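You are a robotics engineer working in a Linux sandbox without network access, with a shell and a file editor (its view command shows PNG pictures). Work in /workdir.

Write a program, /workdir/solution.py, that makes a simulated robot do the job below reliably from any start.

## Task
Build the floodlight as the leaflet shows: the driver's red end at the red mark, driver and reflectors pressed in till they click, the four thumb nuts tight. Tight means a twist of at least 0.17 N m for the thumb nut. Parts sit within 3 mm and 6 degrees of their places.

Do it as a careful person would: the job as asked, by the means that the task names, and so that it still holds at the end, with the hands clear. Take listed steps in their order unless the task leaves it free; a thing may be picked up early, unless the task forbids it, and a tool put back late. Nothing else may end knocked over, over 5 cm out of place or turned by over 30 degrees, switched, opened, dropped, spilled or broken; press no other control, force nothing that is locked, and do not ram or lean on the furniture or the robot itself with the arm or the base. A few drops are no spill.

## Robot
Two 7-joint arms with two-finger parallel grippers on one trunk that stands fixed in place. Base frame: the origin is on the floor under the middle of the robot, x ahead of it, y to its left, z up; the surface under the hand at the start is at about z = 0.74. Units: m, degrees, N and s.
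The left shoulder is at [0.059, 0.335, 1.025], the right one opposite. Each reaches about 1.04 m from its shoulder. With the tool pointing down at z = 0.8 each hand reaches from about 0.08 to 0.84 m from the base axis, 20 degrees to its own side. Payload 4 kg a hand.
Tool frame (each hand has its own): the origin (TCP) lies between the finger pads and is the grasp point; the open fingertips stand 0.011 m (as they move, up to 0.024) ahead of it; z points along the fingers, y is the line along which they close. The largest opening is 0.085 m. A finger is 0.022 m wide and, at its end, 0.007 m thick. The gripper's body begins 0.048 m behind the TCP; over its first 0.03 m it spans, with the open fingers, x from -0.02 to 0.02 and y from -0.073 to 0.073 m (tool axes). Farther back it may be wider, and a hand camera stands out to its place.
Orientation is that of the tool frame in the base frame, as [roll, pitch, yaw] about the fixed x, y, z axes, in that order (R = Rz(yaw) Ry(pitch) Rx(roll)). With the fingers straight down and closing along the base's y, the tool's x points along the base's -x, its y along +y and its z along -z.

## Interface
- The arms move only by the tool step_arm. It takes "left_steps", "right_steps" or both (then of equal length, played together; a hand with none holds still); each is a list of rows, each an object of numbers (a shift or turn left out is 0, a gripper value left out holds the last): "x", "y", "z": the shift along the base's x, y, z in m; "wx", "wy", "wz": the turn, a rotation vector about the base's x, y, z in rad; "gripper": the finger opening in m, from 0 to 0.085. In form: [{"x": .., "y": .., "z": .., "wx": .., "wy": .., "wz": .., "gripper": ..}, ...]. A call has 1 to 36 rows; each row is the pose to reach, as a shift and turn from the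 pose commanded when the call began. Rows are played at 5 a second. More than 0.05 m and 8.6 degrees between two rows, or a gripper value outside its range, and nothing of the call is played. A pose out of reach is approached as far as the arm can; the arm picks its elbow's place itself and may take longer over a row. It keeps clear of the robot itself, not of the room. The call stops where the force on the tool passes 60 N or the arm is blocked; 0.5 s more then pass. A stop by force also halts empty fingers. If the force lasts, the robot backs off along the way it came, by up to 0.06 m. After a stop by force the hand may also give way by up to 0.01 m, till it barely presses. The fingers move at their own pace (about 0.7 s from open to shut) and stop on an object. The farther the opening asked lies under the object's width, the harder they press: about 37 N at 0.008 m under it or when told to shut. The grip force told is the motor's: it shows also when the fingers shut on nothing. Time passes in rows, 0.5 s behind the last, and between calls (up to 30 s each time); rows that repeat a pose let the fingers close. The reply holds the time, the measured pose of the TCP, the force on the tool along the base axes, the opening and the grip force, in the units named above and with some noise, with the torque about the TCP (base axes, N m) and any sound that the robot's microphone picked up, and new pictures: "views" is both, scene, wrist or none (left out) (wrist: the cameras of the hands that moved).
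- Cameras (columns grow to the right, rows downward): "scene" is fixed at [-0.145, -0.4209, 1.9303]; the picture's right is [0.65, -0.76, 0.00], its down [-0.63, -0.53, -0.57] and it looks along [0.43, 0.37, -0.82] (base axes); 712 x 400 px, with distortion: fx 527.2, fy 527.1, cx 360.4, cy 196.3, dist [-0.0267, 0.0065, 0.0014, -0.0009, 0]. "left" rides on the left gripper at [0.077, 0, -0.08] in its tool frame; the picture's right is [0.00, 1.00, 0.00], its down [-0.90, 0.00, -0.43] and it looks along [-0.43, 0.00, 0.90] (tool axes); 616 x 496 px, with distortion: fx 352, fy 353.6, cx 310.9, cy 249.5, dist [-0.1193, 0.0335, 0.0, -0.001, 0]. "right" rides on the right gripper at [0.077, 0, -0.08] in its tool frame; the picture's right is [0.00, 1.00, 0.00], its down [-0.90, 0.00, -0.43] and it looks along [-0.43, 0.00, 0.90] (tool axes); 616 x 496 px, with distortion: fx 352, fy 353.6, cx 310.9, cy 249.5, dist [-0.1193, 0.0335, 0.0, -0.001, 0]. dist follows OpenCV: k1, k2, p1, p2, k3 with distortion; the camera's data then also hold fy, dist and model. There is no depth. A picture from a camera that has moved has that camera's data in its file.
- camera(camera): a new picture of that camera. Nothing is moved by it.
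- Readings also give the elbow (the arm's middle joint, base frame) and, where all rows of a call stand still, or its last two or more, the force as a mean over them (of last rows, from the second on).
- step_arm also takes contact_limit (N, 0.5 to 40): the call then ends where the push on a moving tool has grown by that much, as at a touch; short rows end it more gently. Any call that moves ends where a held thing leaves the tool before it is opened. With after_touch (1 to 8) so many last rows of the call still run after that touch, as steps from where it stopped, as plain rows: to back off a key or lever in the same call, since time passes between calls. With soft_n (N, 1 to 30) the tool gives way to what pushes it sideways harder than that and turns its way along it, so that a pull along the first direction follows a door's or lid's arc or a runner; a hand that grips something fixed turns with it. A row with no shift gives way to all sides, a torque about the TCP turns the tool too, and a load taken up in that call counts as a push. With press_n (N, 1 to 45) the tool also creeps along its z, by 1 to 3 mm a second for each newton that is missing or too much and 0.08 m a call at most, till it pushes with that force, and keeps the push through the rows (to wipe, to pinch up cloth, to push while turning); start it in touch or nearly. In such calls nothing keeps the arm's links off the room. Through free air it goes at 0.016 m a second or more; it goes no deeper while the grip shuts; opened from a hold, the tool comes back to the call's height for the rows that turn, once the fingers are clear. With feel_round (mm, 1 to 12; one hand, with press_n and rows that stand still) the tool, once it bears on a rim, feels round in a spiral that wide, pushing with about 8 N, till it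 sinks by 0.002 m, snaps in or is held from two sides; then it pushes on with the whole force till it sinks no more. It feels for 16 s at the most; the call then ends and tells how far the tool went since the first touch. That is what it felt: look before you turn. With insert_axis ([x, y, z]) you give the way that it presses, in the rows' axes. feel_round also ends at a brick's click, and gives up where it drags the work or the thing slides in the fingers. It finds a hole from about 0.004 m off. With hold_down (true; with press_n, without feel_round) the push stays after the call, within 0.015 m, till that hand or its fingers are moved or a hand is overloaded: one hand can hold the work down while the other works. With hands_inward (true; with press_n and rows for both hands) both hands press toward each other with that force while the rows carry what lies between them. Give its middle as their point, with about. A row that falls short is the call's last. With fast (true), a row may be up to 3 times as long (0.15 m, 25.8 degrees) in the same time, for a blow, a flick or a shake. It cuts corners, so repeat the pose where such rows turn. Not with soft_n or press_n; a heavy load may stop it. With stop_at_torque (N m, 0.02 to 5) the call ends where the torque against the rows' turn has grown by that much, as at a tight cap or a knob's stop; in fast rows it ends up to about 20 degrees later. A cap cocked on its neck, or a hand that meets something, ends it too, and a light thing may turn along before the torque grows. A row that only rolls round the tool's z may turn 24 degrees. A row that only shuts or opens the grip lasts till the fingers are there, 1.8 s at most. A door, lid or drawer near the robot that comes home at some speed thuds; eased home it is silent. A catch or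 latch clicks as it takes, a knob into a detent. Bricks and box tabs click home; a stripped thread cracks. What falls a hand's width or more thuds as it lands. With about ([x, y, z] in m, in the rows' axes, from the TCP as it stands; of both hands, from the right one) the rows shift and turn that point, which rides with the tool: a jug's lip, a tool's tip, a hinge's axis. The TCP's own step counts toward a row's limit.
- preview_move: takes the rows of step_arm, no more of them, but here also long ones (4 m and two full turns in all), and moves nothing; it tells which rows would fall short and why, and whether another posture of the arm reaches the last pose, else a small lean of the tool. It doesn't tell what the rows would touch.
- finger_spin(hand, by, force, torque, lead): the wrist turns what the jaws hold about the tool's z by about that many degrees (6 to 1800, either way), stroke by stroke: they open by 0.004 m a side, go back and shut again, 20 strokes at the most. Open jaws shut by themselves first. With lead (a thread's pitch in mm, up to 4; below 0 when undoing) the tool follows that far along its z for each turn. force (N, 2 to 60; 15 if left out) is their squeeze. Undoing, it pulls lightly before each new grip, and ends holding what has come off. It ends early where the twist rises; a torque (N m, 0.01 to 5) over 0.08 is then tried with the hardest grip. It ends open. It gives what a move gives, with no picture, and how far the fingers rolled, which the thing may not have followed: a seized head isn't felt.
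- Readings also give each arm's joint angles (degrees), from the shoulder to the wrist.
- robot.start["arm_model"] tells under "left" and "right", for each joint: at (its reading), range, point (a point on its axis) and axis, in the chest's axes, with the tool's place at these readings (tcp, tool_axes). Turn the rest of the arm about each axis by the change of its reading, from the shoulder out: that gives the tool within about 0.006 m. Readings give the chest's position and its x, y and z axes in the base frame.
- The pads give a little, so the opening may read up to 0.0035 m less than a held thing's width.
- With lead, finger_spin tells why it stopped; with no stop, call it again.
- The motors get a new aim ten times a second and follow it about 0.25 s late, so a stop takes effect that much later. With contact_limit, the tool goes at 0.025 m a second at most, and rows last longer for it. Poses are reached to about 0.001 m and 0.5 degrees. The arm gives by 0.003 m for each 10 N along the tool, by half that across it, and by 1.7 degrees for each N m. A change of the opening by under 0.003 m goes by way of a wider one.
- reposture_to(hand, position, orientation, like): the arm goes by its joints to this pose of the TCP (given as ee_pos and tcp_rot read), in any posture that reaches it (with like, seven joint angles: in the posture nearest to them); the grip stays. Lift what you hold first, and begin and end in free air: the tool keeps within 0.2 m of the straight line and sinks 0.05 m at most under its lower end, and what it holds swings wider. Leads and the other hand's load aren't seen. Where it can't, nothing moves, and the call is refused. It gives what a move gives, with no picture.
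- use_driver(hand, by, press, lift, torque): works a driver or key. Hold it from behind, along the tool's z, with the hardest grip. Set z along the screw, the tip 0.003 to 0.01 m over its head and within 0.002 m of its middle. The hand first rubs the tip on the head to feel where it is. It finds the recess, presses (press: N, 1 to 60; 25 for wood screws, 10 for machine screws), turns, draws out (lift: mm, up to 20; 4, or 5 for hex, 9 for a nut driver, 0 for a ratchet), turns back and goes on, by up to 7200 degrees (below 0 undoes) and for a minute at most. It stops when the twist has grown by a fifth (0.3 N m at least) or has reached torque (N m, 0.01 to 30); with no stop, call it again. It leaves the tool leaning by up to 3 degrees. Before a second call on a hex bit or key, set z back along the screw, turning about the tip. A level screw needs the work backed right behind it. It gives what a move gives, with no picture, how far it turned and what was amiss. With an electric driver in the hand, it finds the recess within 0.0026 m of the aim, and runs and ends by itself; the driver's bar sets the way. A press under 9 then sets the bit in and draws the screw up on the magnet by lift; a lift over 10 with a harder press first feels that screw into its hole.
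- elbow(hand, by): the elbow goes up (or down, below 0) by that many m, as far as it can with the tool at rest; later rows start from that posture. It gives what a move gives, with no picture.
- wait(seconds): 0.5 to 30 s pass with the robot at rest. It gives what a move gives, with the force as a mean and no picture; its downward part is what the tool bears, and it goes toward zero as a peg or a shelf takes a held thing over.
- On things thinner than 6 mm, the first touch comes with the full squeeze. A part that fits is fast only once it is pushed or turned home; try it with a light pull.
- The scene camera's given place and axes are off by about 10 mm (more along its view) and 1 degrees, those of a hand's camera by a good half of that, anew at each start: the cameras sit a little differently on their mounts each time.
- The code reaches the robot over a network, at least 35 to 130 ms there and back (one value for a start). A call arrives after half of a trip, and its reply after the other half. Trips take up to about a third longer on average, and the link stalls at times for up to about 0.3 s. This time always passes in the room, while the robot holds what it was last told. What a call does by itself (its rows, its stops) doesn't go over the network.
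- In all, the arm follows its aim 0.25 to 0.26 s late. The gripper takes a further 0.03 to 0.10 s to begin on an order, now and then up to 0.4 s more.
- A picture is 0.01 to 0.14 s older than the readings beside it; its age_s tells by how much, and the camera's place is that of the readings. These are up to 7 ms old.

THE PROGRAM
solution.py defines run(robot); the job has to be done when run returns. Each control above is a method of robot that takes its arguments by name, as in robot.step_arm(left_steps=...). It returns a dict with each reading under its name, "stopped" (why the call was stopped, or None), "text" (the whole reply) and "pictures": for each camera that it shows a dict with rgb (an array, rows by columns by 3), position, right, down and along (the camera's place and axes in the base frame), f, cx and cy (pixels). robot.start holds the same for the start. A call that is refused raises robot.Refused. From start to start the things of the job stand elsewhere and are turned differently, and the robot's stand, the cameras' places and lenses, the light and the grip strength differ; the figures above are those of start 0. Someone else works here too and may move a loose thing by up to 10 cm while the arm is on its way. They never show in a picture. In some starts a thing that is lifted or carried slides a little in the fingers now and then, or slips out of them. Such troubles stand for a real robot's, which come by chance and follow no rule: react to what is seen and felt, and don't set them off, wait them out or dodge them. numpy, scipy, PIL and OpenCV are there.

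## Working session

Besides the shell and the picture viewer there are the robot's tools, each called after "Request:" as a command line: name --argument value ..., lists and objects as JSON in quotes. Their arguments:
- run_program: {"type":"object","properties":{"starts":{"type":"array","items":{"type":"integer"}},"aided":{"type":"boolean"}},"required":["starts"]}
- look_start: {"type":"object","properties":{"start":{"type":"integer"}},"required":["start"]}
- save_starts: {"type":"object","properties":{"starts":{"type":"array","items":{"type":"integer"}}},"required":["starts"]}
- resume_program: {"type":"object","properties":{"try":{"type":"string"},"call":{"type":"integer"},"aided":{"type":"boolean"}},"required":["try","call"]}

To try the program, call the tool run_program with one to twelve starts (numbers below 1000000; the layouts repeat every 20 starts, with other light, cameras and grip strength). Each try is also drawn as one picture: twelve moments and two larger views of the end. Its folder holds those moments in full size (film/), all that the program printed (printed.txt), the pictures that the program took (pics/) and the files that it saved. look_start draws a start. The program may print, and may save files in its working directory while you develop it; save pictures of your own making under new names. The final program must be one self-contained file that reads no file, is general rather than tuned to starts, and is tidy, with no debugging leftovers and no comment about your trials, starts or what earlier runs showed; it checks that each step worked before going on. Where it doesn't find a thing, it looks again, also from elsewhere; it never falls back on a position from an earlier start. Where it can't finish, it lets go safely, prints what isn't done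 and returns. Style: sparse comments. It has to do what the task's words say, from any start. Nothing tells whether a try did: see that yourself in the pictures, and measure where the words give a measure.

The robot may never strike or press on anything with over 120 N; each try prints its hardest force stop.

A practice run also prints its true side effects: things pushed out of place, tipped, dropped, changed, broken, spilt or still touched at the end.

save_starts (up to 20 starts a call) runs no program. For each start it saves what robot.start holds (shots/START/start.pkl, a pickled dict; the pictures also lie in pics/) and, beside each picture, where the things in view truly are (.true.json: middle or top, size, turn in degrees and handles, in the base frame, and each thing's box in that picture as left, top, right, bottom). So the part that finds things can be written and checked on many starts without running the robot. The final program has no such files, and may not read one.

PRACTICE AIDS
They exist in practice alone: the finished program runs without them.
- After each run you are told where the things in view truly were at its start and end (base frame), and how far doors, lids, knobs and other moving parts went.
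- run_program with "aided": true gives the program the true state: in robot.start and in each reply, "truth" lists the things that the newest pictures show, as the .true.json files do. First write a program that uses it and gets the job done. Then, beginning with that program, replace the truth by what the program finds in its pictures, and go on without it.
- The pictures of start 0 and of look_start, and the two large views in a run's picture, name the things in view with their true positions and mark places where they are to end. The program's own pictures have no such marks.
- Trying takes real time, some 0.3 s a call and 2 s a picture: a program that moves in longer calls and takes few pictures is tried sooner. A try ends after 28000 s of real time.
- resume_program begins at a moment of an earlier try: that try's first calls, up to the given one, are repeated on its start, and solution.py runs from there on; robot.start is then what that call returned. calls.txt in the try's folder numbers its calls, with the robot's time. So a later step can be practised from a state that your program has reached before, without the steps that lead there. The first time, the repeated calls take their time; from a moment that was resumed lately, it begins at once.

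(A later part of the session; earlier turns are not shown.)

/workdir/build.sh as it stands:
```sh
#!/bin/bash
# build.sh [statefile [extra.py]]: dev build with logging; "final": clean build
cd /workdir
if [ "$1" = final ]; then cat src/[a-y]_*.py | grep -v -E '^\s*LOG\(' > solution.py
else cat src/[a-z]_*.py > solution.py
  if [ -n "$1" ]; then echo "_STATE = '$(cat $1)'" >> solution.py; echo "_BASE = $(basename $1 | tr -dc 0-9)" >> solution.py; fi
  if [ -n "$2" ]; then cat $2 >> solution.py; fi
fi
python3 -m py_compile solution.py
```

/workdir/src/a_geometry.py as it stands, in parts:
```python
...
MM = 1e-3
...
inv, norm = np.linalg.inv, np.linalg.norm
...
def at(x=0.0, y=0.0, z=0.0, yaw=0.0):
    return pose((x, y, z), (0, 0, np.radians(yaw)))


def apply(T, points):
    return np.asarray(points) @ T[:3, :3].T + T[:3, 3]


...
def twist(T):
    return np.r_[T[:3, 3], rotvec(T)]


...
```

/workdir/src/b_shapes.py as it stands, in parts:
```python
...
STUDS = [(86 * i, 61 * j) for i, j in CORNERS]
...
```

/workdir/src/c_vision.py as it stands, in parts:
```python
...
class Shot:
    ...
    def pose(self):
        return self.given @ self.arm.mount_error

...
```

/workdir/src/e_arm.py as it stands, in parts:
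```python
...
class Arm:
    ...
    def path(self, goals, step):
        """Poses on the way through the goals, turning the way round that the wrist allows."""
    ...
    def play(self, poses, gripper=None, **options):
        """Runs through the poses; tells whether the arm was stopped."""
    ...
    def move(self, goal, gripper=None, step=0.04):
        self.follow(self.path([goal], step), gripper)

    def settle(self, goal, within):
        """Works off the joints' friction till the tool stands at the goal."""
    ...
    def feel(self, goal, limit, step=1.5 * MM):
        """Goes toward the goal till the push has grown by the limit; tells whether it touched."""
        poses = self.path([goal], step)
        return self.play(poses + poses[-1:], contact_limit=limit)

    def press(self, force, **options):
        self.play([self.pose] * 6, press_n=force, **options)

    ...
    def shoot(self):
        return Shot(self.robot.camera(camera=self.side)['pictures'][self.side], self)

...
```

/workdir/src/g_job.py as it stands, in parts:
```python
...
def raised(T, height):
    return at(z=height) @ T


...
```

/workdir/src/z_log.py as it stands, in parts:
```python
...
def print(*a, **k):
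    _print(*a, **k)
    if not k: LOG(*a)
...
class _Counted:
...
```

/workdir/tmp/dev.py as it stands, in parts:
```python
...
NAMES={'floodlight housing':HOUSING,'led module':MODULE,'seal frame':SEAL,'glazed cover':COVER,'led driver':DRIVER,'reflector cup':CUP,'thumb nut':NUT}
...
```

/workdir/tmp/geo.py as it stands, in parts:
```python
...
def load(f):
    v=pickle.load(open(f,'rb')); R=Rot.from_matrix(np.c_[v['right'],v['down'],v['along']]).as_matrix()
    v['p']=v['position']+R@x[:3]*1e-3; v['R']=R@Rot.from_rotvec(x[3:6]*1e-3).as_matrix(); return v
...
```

View /workdir/tmp/a.png

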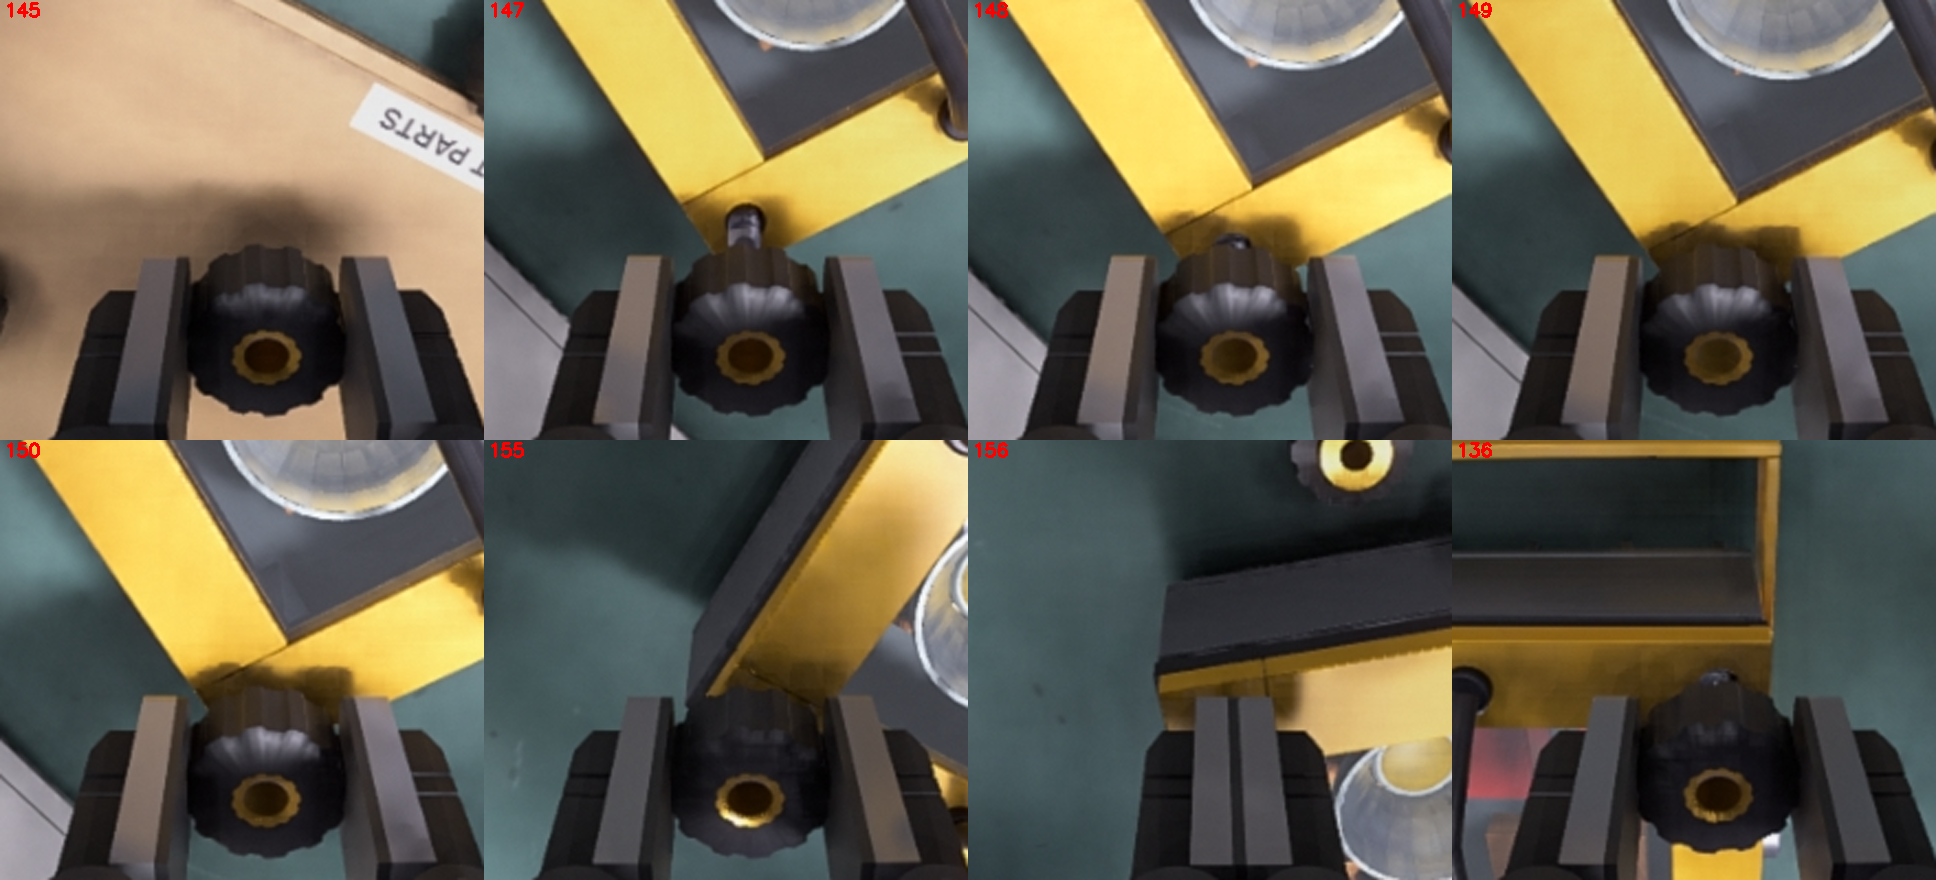

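```bash
cd /workdir && for s in 1 4; do grep -B1 finger_spin runs/013_start$s/calls_full.txt | grep -v '^--' | sed -E "s/\{[^}]*\}//; s/stopped.*//" | awk -F'[][]' '{split($10,j,","); print $1, "rot", $4, "j7", j[7], $12}' | cut -c1-150 | head -24; done; python3 -c "
import pickle
s=pickle.load(open('shots/0/start.pkl','rb'))
import numpy as np
for k,v in s['arm_model']['left'].items(): print(k, v)
"; awk '$1>=520 && $1<=532' runs/013_start4/calls_full.txt | sed -E 's/\[[-0-9., ]{35,}\]//' | cut -c1-260; awk '$1>=756 && $1<=762' runs/013_start9/calls_full.txt | cut -c1-220
```

```text
467 822.1 step_arm left   rot 179.7, -0.4, -86.9 j7  45.5 
469 884.3 finger_spin left   rot -179.9, -0.2, 112.7 j7  165.4 'fingers rolled: 880.0', 'strokes: 6'
472 886.9 step_arm left   rot -179.9, -0.2, 112.7 j7  165.2 
473 958.1 finger_spin left   rot 179.7, -0.2, 112.3 j7  163.8 'fingers rolled: 900.0', 'strokes: 6'
476 960.7 step_arm left   rot -179.8, 0.1, 112.3 j7  164.6 
477 1000.1 finger_spin left   rot 179.8, 0.4, 170.8 j7  114.6 'fingers rolled: 322.0', 'strokes: 4', '
523 1068.0 step_arm left   rot 179.9, 0.0, -58.3 j7  39.3 
525 1130.6 finger_spin left   rot 179.4, 0.0, 141.5 j7  166.5 'fingers rolled: 880.0', 'strokes: 6'
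530 1135.6 step_arm left   rot 179.9, 0.0, 141.5 j7  166.8 
531 1206.8 finger_spin left   rot 179.2, -0.6, 141.2 j7  166.0 'fingers rolled: 900.0', 'strokes: 6'
533 1208.2 step_arm left   rot -180.0, -0.1, 141.1 j7  167.1 
534 1246.9 finger_spin left   rot 179.6, -0.1, 178.1 j7  136.0 'fingers rolled: 321.0', 'strokes: 4', '
547 1261.7 step_arm left   rot 180.0, -0.2, 154.6 j7  155.7 
548 1281.6 finger_spin left   rot -179.9, 0.3, -27.2 j7  13.6 'fingers rolled: 1.0', 'strokes: 2', '
581 1332.1 step_arm left   rot 179.5, 2.5, -88.0 j7  52.3 
583 1393.9 finger_spin left   rot 178.1, -1.4, 142.1 j7  164.4 'fingers rolled: 850.0', 'strokes: 6'
588 1398.8 step_arm left   rot -179.9, -0.4, 142.1 j7  165.6 
589 1470.7 finger_spin left   rot 179.8, 0.4, 142.4 j7  164.6 'fingers rolled: 900.0', 'strokes: 6'
592 1473.3 step_arm left   rot 179.8, -0.1, 142.4 j7  164.9 
593 1522.3 finger_spin left   rot 179.6, 0.1, -71.4 j7  42.5 'fingers rolled: 373.0', 'strokes: 5', '
631 1585.2 step_arm right   rot 179.8, 0.2, 121.7 j7  56.0 
633 1649.0 finger_spin right   rot 179.3, -0.2, -127.9 j7  -167.4 'fingers rolled: 970.0', 'strokes: 6'
635 1650.3 step_arm right   rot -179.8, -0.2, -128.0 j7  -168.0 
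636 1721.6 finger_spin right   rot 179.2, -0.5, -127.9 j7  -168.2 'fingers rolled: 900.0', 'strokes: 6'
361 621.4 step_arm left   rot 180.0, 0.3, -79.3 j7  35.8 
363 684.1 finger_spin left   rot 180.0, 0.5, 110.4 j7  165.7 'fingers rolled: 890.0', 'strokes: 6'
367 687.8 step_arm left   rot -180.0, 0.2, 110.4 j7  165.3 
368 759.3 finger_spin left   rot 179.7, 0.9, 110.2 j7  164.2 'fingers rolled: 900.0', 'strokes: 6'
370 760.6 step_arm left   rot 179.9, -0.1, 110.2 j7  164.8 
371 799.7 finger_spin left   rot 179.5, 0.4, 178.1 j7  108.7 'fingers rolled: 322.0', 'strokes: 4', '
407 854.0 step_arm left   rot 180.0, 0.8, -48.9 j7  35.2 
409 915.7 finger_spin left   rot 179.1, -0.3, 150.8 j7  166.0 'fingers rolled: 880.0', 'strokes: 6'
411 917.0 step_arm left   rot 179.8, -0.1, 150.8 j7  166.5 
412 988.2 finger_spin left   rot 179.6, 0.7, 150.5 j7  166.1 'fingers rolled: 900.0', 'strokes: 6'
415 990.7 step_arm left   rot 179.8, 0.0, 150.5 j7  166.7 
416 1030.1 finger_spin left   rot 179.9, -0.3, -150.9 j7  118.6 'fingers rolled: 322.0', 'strokes: 4', '
428 1043.4 step_arm left   rot -180.0, 0.2, -174.2 j7  137.3 
429 1054.6 finger_spin left   rot -180.0, 0.3, -177.9 j7  140.4 'fingers rolled: 1.0', 'strokes: 2', '
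463 1105.1 step_arm left   rot 180.0, -0.3, -79.2 j7  48.8 
465 1166.8 finger_spin left   rot 179.7, -0.4, 140.9 j7  165.3 'fingers rolled: 860.0', 'strokes: 6'
468 1169.3 step_arm left   rot 179.8, 0.1, 140.9 j7  165.2 
469 1240.8 finger_spin left   rot -179.8, 0.8, 141.0 j7  165.2 'fingers rolled: 900.0', 'strokes: 6'
471 1242.1 step_arm left   rot 179.8, -0.2, 141.0 j7  165.3 
472 1290.7 finger_spin left   rot -179.9, 0.8, -65.4 j7  38.0 'fingers rolled: 373.0', 'strokes: 5', '
562 1452.8 step_arm left   rot -179.9, 0.2, -29.9 j7  14.4 
563 1515.7 finger_spin left   rot 179.5, 0.2, 109.6 j7  175.4 'fingers rolled: 940.0', 'strokes: 6'
567 1519.4 step_arm left   rot 180.0, -0.2, 109.6 j7  173.1 
568 1591.0 finger_spin left   rot 179.9, 0.1, 119.3 j7  166.7 'fingers rolled: 890.0', 'strokes: 6'
at [-10.03, 19.65, -49.15, 83.89, 14.84, 83.18, 140.78]
range [[-175.0, 175.0], [-126.0, 126.0], [-175.0, 175.0], [2.0, 145.0], [-175.0, 175.0], [-117.0, 117.0], [-175.0, 175.0]]
point [[0.06, 0.33, -0.1284], [0.0591, 0.3353, 0.0], [0.1276, 0.3539, 0.1981], [0.1936, 0.3613, 0.3979], [0.3502, 0.2256, 0.3748], [0.4316, 0.159, 0.3622], [0.4315, 0.1588, 0.1948]]
axis [[0.0, 0.0, -1.0], [-0.1742, 0.9847, 0.0], [0.3312, 0.0586, 0.9417], [0.5875, 0.7682, -0.2544], [0.7694, -0.6276, -0.1185], [0.6321, 0.7749, -0.0001], [0.0001, -0.0002, -1.0]]
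slides [False, False, False, False, False, False, False]
tcp [0.4315, 0.1588, 0.0527]
tool_axes [[-1.0, -0.0004, -0.0001], [-0.0004, 1.0, -0.0002], [0.0001, -0.0002, -1.0]]
520 1379.7 step_arm right {'right_steps': 24, 'contact_limit': 7} [0.3393, 0.2856, 0.8303] [179.5, -0.3, 130.0] [0.1, -0.2, -0.3] [-0.04, 0.02, 0.0] 0.0238 34.8  stopped in row 8 (right hand): the force on the tool changed by as much as was asked; the commande
521 1381.3 wait right {'seconds': 1} [0.3393, 0.2856, 0.8303] [179.5, -0.3, 130.0] [-0.7, -1.0, 0.4] [-0.04, 0.04, 0.0] 0.0238 35.0  None []
522 1383.1 step_arm right {'right_steps': 30, 'contact_limit': 7} [0.3391, 0.2852, 0.8303] [179.5, -0.3, 130.0] [0.1, -0.3, -1.2] [-0.06, 0.05, 0.0] 0.0238 35.0  stopped in row 6 (right hand): the force on the tool changed by as much as was asked; the commande
523 1384.5 step_arm right {'right_steps': 3} [0.3396, 0.2859, 0.8301] [179.5, -0.3, 130.0] [0.1, 0.1, -0.9] [-0.01, 0.01, -0.03] 0.0332 0.1  None []
524 1386.6 step_arm right {'right_steps': 8} [0.3389, 0.2857, 0.8502] [179.5, -0.3, 130.0] [0.9, -0.7, 0.1] [0.06, 0.0, 0.01] 0.0332 0.0  None []
525 1388.6 step_arm right {'right_steps': 7} [0.3392, 0.2858, 0.8906] [179.5, -0.3, 130.0] [-0.4, 0.2, -0.3] [-0.01, -0.01, -0.01] 0.0332 0.1  None []
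526 1395.4 step_arm right {'right_steps': 28} [0.3497, -0.3601, 1.0696] [-179.9, 0.1, 90.0] [-0.3, 0.1, 1.2] [0.0, 0.01, -0.01] 0.085 0.1  None []
528 1398.2 step_arm right {'right_steps': 11} [0.5514, -0.3603, 1.0701] [179.8, -0.1, 89.9] [-0.2, 0.2, 0.0] [-0.01, -0.01, -0.02] 0.085 0.0  None []
530 1401.1 step_arm right {'right_steps': 11} [0.5493, -0.1593, 1.0695] [179.8, -0.1, 89.9] [1.0, 0.0, -0.5] [0.05, -0.01, 0.0] 0.085 0.0  None []
532 1403.9 step_arm right {'right_steps': 11} [0.5496, 0.0402, 1.07] [-179.9, 0.0, 89.9] [0.8, 0.3, 0.1] [0.0, 0.0, -0.01] 0.085 0.1  None []
756 1822.9 step_arm right {'right_steps': 11} [0.5515, -0.0909, 1.0691] [179.9, -0.1, 54.9] [0.3, 0.6, -0.5] [0.01, -0.04, -0.02] 0.085 0.0 [38.7, 34.3, 27.0, 56.9, -14.8, 91.6, 38.7] None []
758 1826.5 step_arm right {'right_steps': 11} [0.5494, 0.0889, 1.0728] [179.5, -0.2, 55.1] [0.1, 0.3, -0.3] [0.01, 0.01, -0.05] 0.085 0.0 [40.9, 59.8, 12.5, 2.2, -11.7, 117.7, 14.9] None ['right hand out of reach, approa
759 1828.1 wait right {'seconds': 1} [0.5494, 0.0889, 1.0728] [179.5, -0.2, 55.1] [-0.6, -0.4, -0.2] [-0.02, -0.01, 0.02] 0.085 0.0 [40.9, 59.8, 12.5, 2.2, -11.7, 117.7, 14.9] None []
760 1829.5 step_arm right {'right_steps': 8} [0.5473, 0.0879, 1.0777] [179.5, -0.3, 55.1] [-0.6, 0.1, 0.0] [0.0, 0.0, 0.01] 0.085 0.0 [40.9, 59.6, 12.4, 1.5, -11.8, 118.5, 14.8] None ['right hand out of reach, approached
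761 1831.1 wait right {'seconds': 1} [0.5472, 0.0879, 1.0778] [179.5, -0.3, 55.1] [-0.3, 0.8, 0.5] [0.0, -0.03, 0.02] 0.085 0.1 [40.9, 59.6, 12.4, 1.5, -11.8, 118.5, 14.8] None []
762 1831.9 step_arm right {'right_steps': 8} [0.5472, 0.0878, 1.0778] [179.5, -0.3, 55.1] [0.5, 0.1, 0.3] [0.0, 0.0, -0.01] 0.085 0.1 [40.9, 59.6, 12.4, 1.5, -11.8, 118.5, 14.8] None ['right hand out of reach, approached
```

```bash
cd /workdir && ls runs/013_start4/state* | tr '\n' ' '; awk '$1>=357 && $1<=364' runs/013_start4/calls_full.txt | cut -c1-240
cat > tmp/x_nut.py <<'EOF'

def run(robot):
    r = _Counted(robot)
    r.start = dict(r.start, pictures={s: r.camera(camera=s)['pictures'][s] for s in ('left', 'right')})
    arm = Arm(r, 'left')
    def truth():
        s = arm.shoot()
        T = [t for t in s.truth if t['name'] == 'thumb nut']
        t = min(T, key=lambda t: norm(t['centre'][:2] - arm.pose[:2, 3]))
        h = [t for t in s.truth if 'housing' in t['name']]
        return t['centre'], t['yaw'], t['tilt'], [(x['centre'], x['yaw']) for x in h]
    def pull(tag):
        z = arm.pose[2, 3]
        held = arm.feel(raised(arm.pose, 0.005), 4, 0.5 * MM)
        print(tag, 'HELD' if held else 'came', round((arm.pose[2, 3] - z) * 1000, 1), arm.force)
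        return held
    def down():
        arm.feel(raised(arm.pose, -0.010), 3, MM)
        arm.press(3)
    def turn(a, **k):
        n = int(abs(a) / 7.5)
        arm.play([arm.pose @ at(yaw=a * i / n) for i in range(1, n + 1)], **k)
    arm.press(1)
    home = arm.pose
    print(truth())
    pull('no turn')
    for off in (0, 1.2, -1.2, 2, -2, 3):
        arm.move(raised(arm.pose, home[2, 3] + 0.006 - arm.pose[2, 3]))
        arm.settle(raised(home @ at(0, off * MM), 0.006), 0.2 * MM)
        down()
        print('off', off, twist(inv(home) @ arm.pose) * 1000, arm.force, truth())
        total = 0
        for a in (30, 90):
            turn(a, press_n=3); total += a
            print('   turned', total, twist(inv(home) @ arm.pose)[:3] * 1000, arm.force)
            arm.press(1)
            held = pull(f'   after {total}')
            if held: break
            down()
        print('   ', truth())
        arm.press(1)
        turn(-total - 15)
        if pull('   undone'):
            turn(-30)
            if pull('   undone more'): break
EOF
./build.sh runs/013_start4/state337.txt tmp/x_nut.py 2>&1 | tail -1
```

```text
runs/013_start4/state112.txt runs/013_start4/state143.txt runs/013_start4/state173.txt runs/013_start4/state205.txt runs/013_start4/state236.txt runs/013_start4/state274.txt runs/013_start4/state308.txt runs/013_start4/state339.txt runs/013_start4/state384.txt runs/013_start4/state439.txt runs/013_start4/state489.txt runs/013_start4/state49.txt runs/013_start4/state550.txt runs/013_start4/state82.txt 357 616.5 step_arm left {'left_steps': 4} [0.3654, 0.1712, 0.835] [179.9, 0.3, -78.9] [-0.9, -0.4, 0.2] [0.03, 0.0, -0.01] 0.0239 34.9 [12.8, 26.1, -19.3, 121.9, 15.2, 34.5, 35.9] None []
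359 617.7 step_arm left {'left_steps': 3} [0.3655, 0.1712, 0.8351] [179.9, 0.3, -79.4] [0.3, -0.1, -0.6] [-0.01, -0.02, 0.01] 0.0239 35.0 [12.7, 26.1, -19.5, 121.9, 15.4, 34.5, 36.3] None []
360 619.7 step_arm left {'left_steps': 17, 'contact_limit': 4} [0.3655, 0.1709, 0.8301] [180.0, 0.3, -79.3] [-0.4, 0.9, 1.2] [0.0, -0.02, 0.01] 0.0239 34.4 [13.1, 26.8, -19.1, 122.2, 15.8, 33.6, 35.8] stopped in row 7 (left hand): the force
361 621.4 step_arm left {'left_steps': 6, 'press_n': 5} [0.3655, 0.1709, 0.8301] [180.0, 0.3, -79.3] [-0.6, 0.7, 4.5] [0.02, -0.01, 0.0] 0.0239 34.8 [13.1, 26.8, -19.0, 122.2, 15.8, 33.6, 35.8] None []
363 684.1 finger_spin left {'hand': 'left', 'by': 1800, 'torque': 0.22, 'lead': 1} [0.3652, 0.1715, 0.8279] [180.0, 0.5, 110.4] [-0.3, -0.6, -0.7] [0.0, -0.02, 0.02] 0.0373 0.1 [-17.3, 45.7, -67.4, 122.1, 56.2, 52.3, 165.7] None ['fingers r
cat: runs/013_start4/state337.txt: No such file or directory
```

```bash
cd /workdir && ./build.sh runs/013_start4/state339.txt tmp/x_nut.py
```

```text
(no output)
```

Request:
resume_program --try "013_start4" --call 361 --aided true

```text
start 4: the program ran to its end; ended at 797 s after 103 calls; force stops 0; side effects: fl nut is still touched; picture: runs/014_start4/film.png
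truly, at the start (base frame, m): floodlight housing middle [0.441, 0.235, 0.772], turned -169.0 degrees; led module middle [0.528, -0.01, 0.759], turned -90.0 degrees; led module middle [0.528, -0.082, 0.759], turned -90.0 degrees; led module middle [0.528, -0.154, 0.759], turned -90.0 degrees; seal frame middle [0.406, 0.494, 0.76], turned -89.0 degrees; glazed cover middle [0.591, 0.524, 0.778], turned 90.0 degrees; led driver middle [0.6, -0.082, 0.758], turned -90.0 degrees; reflector cup middle [0.407, 0.088, 0.749], turned -127.0 degrees; reflector cup middle [0.636, 0.234, 0.749], turned 147.0 degrees; reflector cup middle [0.437, -0.125, 0.755], turned 165.0 degrees; thumb nut middle [0.414, 0.009, 0.754], turned 44.0 degrees; thumb nut middle [0.38, -0.055, 0.754], turned 90.0 degrees; thumb nut middle [0.38, -0.109, 0.754], turned 90.0 degrees; thumb nut middle [0.56, -0.263, 0.748], turned 121.0 degrees; address label middle [0.645, -0.345, 0.815], turned -90.0 degrees; floodlight parts board middle [0.488, -0.082, 0.747], turned -90.0 degrees
truly, at the end (base frame, m): floodlight housing middle [0.439, 0.233, 0.772], turned -170.0 degrees; led module middle [0.433, 0.269, 0.763], turned 10.0 degrees; led module middle [0.384, 0.259, 0.763], turned 10.0 degrees; seal frame middle [0.437, 0.246, 0.788], turned 10.0 degrees; glazed cover middle [0.437, 0.247, 0.811], turned -170.0 degrees; led driver middle [0.443, 0.211, 0.77], turned -170.0 degrees; reflector cup middle [0.433, 0.269, 0.776], turned -127.0 degrees; reflector cup middle [0.384, 0.259, 0.776], turned -36.0 degrees; thumb nut middle [0.414, 0.009, 0.754], turned 44.0 degrees; thumb nut middle [0.362, 0.17, 0.815], turned 131.0 degrees; thumb nut middle [0.38, -0.109, 0.754], turned 90.0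 degrees; thumb nut middle [0.56, -0.263, 0.748], turned 121.0 degrees; floodlight parts board middle [0.488, -0.082, 0.747], turned -90.0 degrees; floodlight cover board middle [0.482, 0.495, 0.749], turned -89.0 degrees; red banana plug middle [0.569, -0.661, 0.746], turned 0.0 degrees; red banana plug middle [0.611, -0.661, 0.746], turned 0.0 degrees
([0.365, 0.171, 0.811], 116.0, 0, [([0.441, 0.234, 0.772], -169.0)])
no turn came 4.7 [ 0.9 -0.3 -0.4]
off 0 [-0.2  0.3 -0.2  3.5  1.7 -0. ] [-0.7  0.6  2.8] ([0.365, 0.171, 0.811], 116.0, 0, [([0.441, 0.233, 0.772], -169.0)])
   turned 30 [-0.2  0.5 -0.1] [-0.7  0.   2.2]
   after 30 HELD 0.0 [-1.  -0.3 -0.1]
    ([0.365, 0.171, 0.811], 86.0, 0, [([0.441, 0.233, 0.772], -169.0)])
   undone came 4.1 [-1.2 -0.3 -0.5]
off 1.2 [-0.5  1.2 -0.4  0.  -3.5  1.7] [-0.8  1.1  2.6] ([0.364, 0.171, 0.811], 116.0, 0, [([0.44, 0.233, 0.772], -169.0)])
   turned 30 [-0.7  1.4 -0.3] [-1.8  1.5  3.8]
   after 30 HELD 0.1 [-0.1 -0.9 -0.8]
    ([0.365, 0.171, 0.811], 86.0, 0, [([0.44, 0.233, 0.772], -169.0)])
   undone came 3.9 [ 0.3  0.5 -0.3]
off -1.2 [-0.6  0.8 -0.3 -1.7 -1.7 -0. ] [-3.2  1.2  2.5] ([0.365, 0.172, 0.811], 116.0, 0, [([0.44, 0.234, 0.772], -169.0)])
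   turned 30 [-0.6  1.  -0.2] [-3.2  1.6  4. ]
   after 30 HELD 0.0 [-0.6  0.6 -0.2]
    ([0.365, 0.171, 0.811], 86.0, 0, [([0.441, 0.234, 0.772], -169.0)])
   undone came 4.2 [ 0.3  0.5 -0.8]
off 2 [-0.2  1.9 -0.1  1.8 -3.5  1.7] [-0.1  1.1  3.2] ([0.364, 0.171, 0.811], 115.0, 0, [([0.44, 0.233, 0.772], -169.0)])
   turned 30 [-0.2  2.1  0. ] [-0.8  0.4  2.1]
   after 30 HELD 0.0 [ 0.1 -0.1  0.6]
    ([0.364, 0.171, 0.811], 85.0, 0, [([0.44, 0.233, 0.772], -169.0)])
   undone came 4.2 [ 1.1 -0.1  0. ]
off -2 [-0.4 -1.9 -0.9  0.   0.   1.7] [-1.3  0.3  2.7] ([0.367, 0.172, 0.811], 115.0, 0, [([0.44, 0.233, 0.772], -169.0)])
   turned 30 [ 0.  -1.8 -0.9] [-0.1 -0.9  2.5]
   after 30 came 4.1 [0.5 0.1 0. ]
   turned 120 [ 0.2 -2.4 -1.1] [ 0.9 -1.1  3.2]
   after 120 came 4.1 [-0.2  0.6 -0.4]
    ([0.369, 0.171, 0.811], -5.0, 0, [([0.44, 0.233, 0.772], -169.0)])
   undone came 4.1 [ 0.2  0.  -0.1]
off 3 [-0.2  2.8 -0.1  0.  -5.2  1.7] [-0.5  1.3  3.4] ([0.363, 0.171, 0.811], 115.0, 0, [([0.439, 0.233, 0.772], -170.0)])
   turned 30 [-0.4  3.1  0. ] [-1.9  2.6  2.9]
   after 30 HELD 0.0 [-0.2  0.7  0.3]
    ([0.363, 0.171, 0.811], 86.0, 0, [([0.439, 0.233, 0.772], -170.0)])
   undone came 4.3 [0.4 0.5 0. ]
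```

```bash
cd /workdir
grep -n "press_n': 1}" runs/013_start4/calls_full.txt | cut -c1-120 | head -8; grep "heard" runs/013_start4/calls_full.txt | cut -c1-150
cat > tmp/x_pull.py <<'EOF'

def run(robot):
    r = _Counted(robot)
    r.start = dict(r.start, pictures={s: r.camera(camera=s)['pictures'][s] for s in ('left', 'right')})
    arm = max([Arm(r, 'left'), Arm(r, 'right')], key=lambda a: a.squeeze)
    def truth():
        s = arm.shoot()
        return [(t['name'], t['foot_top_z'], t['tilt']) for t in s.truth if norm(t['centre'][:2] - arm.pose[:2, 3]) < 0.02 or 'housing' in t['name']]
    print(truth())
    for f in (2.5, 2.5, 4, 6, 9):
        z = arm.pose[2, 3]
        held = arm.feel(raised(arm.pose, 0.005), f, 0.4 * MM)
        print(f, 'HELD' if held else 'came', round((arm.pose[2, 3] - z) * 1000, 1), arm.force, truth())
        if not held: break
EOF
./build.sh runs/013_start4/state339.txt tmp/x_pull.py
```

```text
47:78 154.0 step_arm right {'right_steps': 6, 'press_n': 1} [0.4449, 0.2135, 0.7897] [-180.0, 0.0, 10.9] [3.5, 2.4, -0.3
67:108 208.2 step_arm left {'left_steps': 6, 'press_n': 1} [0.4835, 0.2793, 0.7819] [-180.0, -0.2, 10.4] [-0.1, -0.2, -0
89:139 254.6 step_arm left {'left_steps': 6, 'press_n': 1} [0.4339, 0.27, 0.7818] [179.5, 0.2, 10.8] [0.2, -0.5, -0.2] [
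110:169 307.6 step_arm right {'right_steps': 6, 'press_n': 1} [0.3843, 0.2599, 0.7828] [179.9, 0.2, -168.9] [0.6, 0.1, -
132:201 366.6 step_arm left {'left_steps': 6, 'press_n': 1} [0.4831, 0.2789, 0.7946] [-179.9, -0.4, 11.1] [-3.1, 0.3, 1.
153:232 415.9 step_arm left {'left_steps': 6, 'press_n': 1} [0.4344, 0.2698, 0.7965] [179.9, -0.5, 11.3] [-1.3, 0.3, 1.8
181:270 476.5 step_arm left {'left_steps': 6, 'press_n': 1} [0.3851, 0.2605, 0.7961] [-179.9, -0.7, 10.5] [0.6, 0.9, 2.9
206:304 531.4 step_arm left {'left_steps': 6, 'press_n': 1} [0.4277, 0.3073, 0.8097] [-179.4, -0.2, 10.9] [-2.1, -0.2, 0
76 152.2 step_arm right {'right_steps': 6, 'press_n': 12} [0.4449, 0.2135, 0.7897] [-180.0, 0.0, 10.9] [1.4, -2.6, 11.7] [-0.07, 0.11, -0.03] 0.0261 3
197 362.0 step_arm left {'left_steps': 6, 'press_n': 5} [0.483, 0.2789, 0.7946] [-179.9, -0.4, 11.1] [-3.5, 1.5, 4.5] [0.0, 0.07, 0.01] 0.0417 34.3 [8
227 409.7 step_arm left {'left_steps': 11, 'contact_limit': 4} [0.4344, 0.2699, 0.7965] [179.9, -0.4, 11.3] [-0.7, -0.4, -0.8] [0.0, 0.04, -0.02] 0.04
265 470.3 step_arm left {'left_steps': 12, 'contact_limit': 4} [0.385, 0.2604, 0.7962] [-179.9, -0.7, 10.5] [0.4, -0.5, -0.1] [-0.04, 0.04, -0.01] 0.0
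```

Request:
resume_program --try "013_start4" --call 78 --aided true

```text
start 4: the program ran to its end; ended at 167 s after 13 calls; force stops 0; side effects: fl driver is still touched; picture: runs/015_start4/film.png
truly, at the start (base frame, m): floodlight housing middle [0.441, 0.235, 0.772], turned -169.0 degrees; led module middle [0.528, -0.01, 0.759], turned -90.0 degrees; led module middle [0.528, -0.082, 0.759], turned -90.0 degrees; led module middle [0.528, -0.154, 0.759], turned -90.0 degrees; seal frame middle [0.406, 0.494, 0.76], turned -89.0 degrees; glazed cover middle [0.591, 0.524, 0.778], turned 90.0 degrees; led driver middle [0.6, -0.082, 0.758], turned -90.0 degrees; reflector cup middle [0.407, 0.088, 0.749], turned -127.0 degrees; reflector cup middle [0.636, 0.234, 0.749], turned 147.0 degrees; reflector cup middle [0.437, -0.125, 0.755], turned 165.0 degrees; thumb nut middle [0.414, 0.009, 0.754], turned 44.0 degrees; thumb nut middle [0.38, -0.055, 0.754], turned 90.0 degrees; thumb nut middle [0.38, -0.109, 0.754], turned 90.0 degrees; thumb nut middle [0.56, -0.263, 0.748], turned 121.0 degrees; address label middle [0.645, -0.345, 0.815], turned -90.0 degrees; floodlight parts board middle [0.488, -0.082, 0.747], turned -90.0 degrees
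truly, at the end (base frame, m): floodlight housing middle [0.439, 0.234, 0.772], turned -169.0 degrees; led module middle [0.528, -0.01, 0.759], turned -90.0 degrees; led module middle [0.528, -0.082, 0.759], turned -90.0 degrees; led module middle [0.528, -0.154, 0.759], turned -90.0 degrees; seal frame middle [0.406, 0.494, 0.76], turned -89.0 degrees; glazed cover middle [0.591, 0.524, 0.778], turned 90.0 degrees; led driver middle [0.444, 0.213, 0.775], turned -169.0 degrees; reflector cup middle [0.407, 0.088, 0.749], turned -127.0 degrees; reflector cup middle [0.636, 0.234, 0.749], turned 147.0 degrees; reflector cup middle [0.437, -0.125, 0.755], turned 165.0 degrees; thumb nut middle [0.414, 0.009, 0.754], turned 44.0 degrees; thumb nut middle [0.38, -0.109, 0.754], turned 90.0 degrees; thumb nut middle [0.56, -0.263, 0.748], turned 121.0 degrees; floodlight cover board middle [0.482, 0.495, 0.749], turned -89.0 degrees; floodlight parts board middle [0.488, -0.082, 0.747], turned -90.0 degrees; floodlight leaflet middle [0.83, 0.274, 0.873], turned -74.0 degrees
[('floodlight housing', [0.74, 0.803], 0), ('led driver', [0.758, 0.782], 0)]
2.5 HELD 0.0 [ 0.  -0.4 -0.2] [('floodlight housing', [0.74, 0.803], 0), ('led driver', [0.758, 0.782], 0)]
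2.5 HELD 0.0 [ 2.4  0.8 -0.2] [('floodlight housing', [0.74, 0.803], 0), ('led driver', [0.758, 0.782], 0)]
4 HELD 0.1 [-0.8 -0.9 -0.7] [('floodlight housing', [0.74, 0.803], 0), ('led driver', [0.758, 0.782], 0)]
6 HELD 5.3 [-0.9 -2.9  4.8] [('floodlight housing', [0.74, 0.803], 0), ('led driver', [0.763, 0.788], 1)]
9 came 0.1 [-0.7 -0.1  0.5] [('floodlight housing', [0.74, 0.803], 0), ('led driver', [0.763, 0.787], 0)]
```

Request:
resume_program --try "013_start4" --call 232 --aided true

```text
start 4: the program ran to its end; ended at 421 s after 5 calls; force stops 0; side effects: fl reflector is still touched; picture: runs/016_start4/film.png
truly, at the start (base frame, m): floodlight housing middle [0.441, 0.235, 0.772], turned -169.0 degrees; led module middle [0.528, -0.01, 0.759], turned -90.0 degrees; led module middle [0.528, -0.082, 0.759], turned -90.0 degrees; led module middle [0.528, -0.154, 0.759], turned -90.0 degrees; seal frame middle [0.406, 0.494, 0.76], turned -89.0 degrees; glazed cover middle [0.591, 0.524, 0.778], turned 90.0 degrees; led driver middle [0.6, -0.082, 0.758], turned -90.0 degrees; reflector cup middle [0.407, 0.088, 0.749], turned -127.0 degrees; reflector cup middle [0.636, 0.234, 0.749], turned 147.0 degrees; reflector cup middle [0.437, -0.125, 0.755], turned 165.0 degrees; thumb nut middle [0.414, 0.009, 0.754], turned 44.0 degrees; thumb nut middle [0.38, -0.055, 0.754], turned 90.0 degrees; thumb nut middle [0.38, -0.109, 0.754], turned 90.0 degrees; thumb nut middle [0.56, -0.263, 0.748], turned 121.0 degrees; address label middle [0.645, -0.345, 0.815], turned -90.0 degrees; floodlight parts board middle [0.488, -0.082, 0.747], turned -90.0 degrees
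truly, at the end (base frame, m): floodlight housing middle [0.441, 0.234, 0.772], turned -169.0 degrees; led module middle [0.483, 0.279, 0.763], turned 11.0 degrees; led module middle [0.434, 0.27, 0.767], turned 11.0 degrees; led module middle [0.384, 0.26, 0.763], turned 11.0 degrees; seal frame middle [0.406, 0.494, 0.76], turned -89.0 degrees; glazed cover middle [0.591, 0.524, 0.778], turned 90.0 degrees; led driver middle [0.445, 0.212, 0.77], turned -169.0 degrees; reflector cup middle [0.483, 0.279, 0.776], turned -26.0 degrees; reflector cup middle [0.434, 0.27, 0.779], turned -126.0 degrees; reflector cup middle [0.437, -0.125, 0.755], turned 165.0 degrees; thumb nut middle [0.414, 0.009, 0.754], turned 44.0 degrees; thumb nut middle [0.38, -0.055, 0.754], turned 90.0 degrees; thumb nut middle [0.38, -0.109, 0.754], turned 90.0 degrees; thumb nut middle [0.56, -0.263, 0.748], turned 121.0 degrees; floodlight cover board middle [0.482, 0.495, 0.749], turned -89.0 degrees; floodlight parts board middle [0.488, -0.082, 0.747], turned -90.0 degrees
[('floodlight housing', [0.74, 0.803], 0), ('led module', [0.758, 0.769], 0), ('reflector cup', [0.766, 0.785], 0)]
2.5 came 3.5 [ 0.2  0.2 -1.1] [('floodlight housing', [0.74, 0.803], 0), ('led module', [0.761, 0.773], 0), ('reflector cup', [0.77, 0.789], 0)]
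```

```bash
cd /workdir; cat > tmp/l1.py <<'EOF'
import sys; sys.path.insert(0,'/workdir/tmp')
import dev; from dev import *
import json
for s in range(20):
    T={}
    for c in ('scene','left','right'):
        for t in json.load(open(f'/workdir/shots/{s}/pics/000_{c}.true.json'))['things']: T[t['name']]=t
    h=T['floodlight housing']; H=at(*h['centre'],h['yaw'])@at(0,-.014,-h['size'][2]/2)
    st=apply(H,[(x*MM,y*MM,0) for x,y in STUDS])
    out=[]
    for n,t in T.items():
        if t['foot_top_z'][1]>0.82 and n not in NAMES:
            L=at(*t['centre'],t['yaw']); d=(abs(apply(inv(L),st)[:,:2])-np.array(t['size'][:2])/2)
            d=norm(np.maximum(d,0),axis=1).min()
            if d<0.3: out.append((n,round(d,3),t['size'],t['foot_top_z'][1]))
    print(s,h['centre'][:2],h['yaw'],out)
EOF
python3 tmp/l1.py
```

```text
0 [0.363, 0.185] 4.0 []
1 [0.462, 0.156] -146.0 [('floodlight leaflet', np.float64(0.078), [0.42, 0.193, 0.265], 1.005)]
2 [0.408, 0.238] 10.0 []
3 [0.466, 0.202] -110.0 [('floodlight leaflet', np.float64(0.121), [0.42, 0.193, 0.265], 1.005)]
4 [0.441, 0.235] -169.0 []
5 [0.505, 0.195] -111.0 []
6 [0.437, 0.195] 178.0 []
7 [0.542, 0.06] -19.0 []
8 [0.34, 0.032] -76.0 []
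9 [0.566, 0.025] 176.0 []
10 [0.428, 0.166] -93.0 []
11 [0.404, 0.124] -88.0 [('floodlight leaflet', np.float64(0.159), [0.42, 0.193, 0.265], 1.005)]
12 [0.546, 0.185] -89.0 []
13 [0.495, 0.176] -85.0 [('floodlight leaflet', np.float64(0.143), [0.42, 0.193, 0.265], 1.005)]
14 [0.467, 0.196] 155.0 []
15 [0.507, 0.035] -175.0 []
16 [0.369, 0.154] -109.0 [('floodlight leaflet', np.float64(0.196), [0.42, 0.193, 0.265], 1.005)]
17 [0.481, 0.262] 2.0 []
18 [0.521, 0.176] -96.0 []
19 [0.387, 0.201] 19.0 []
```

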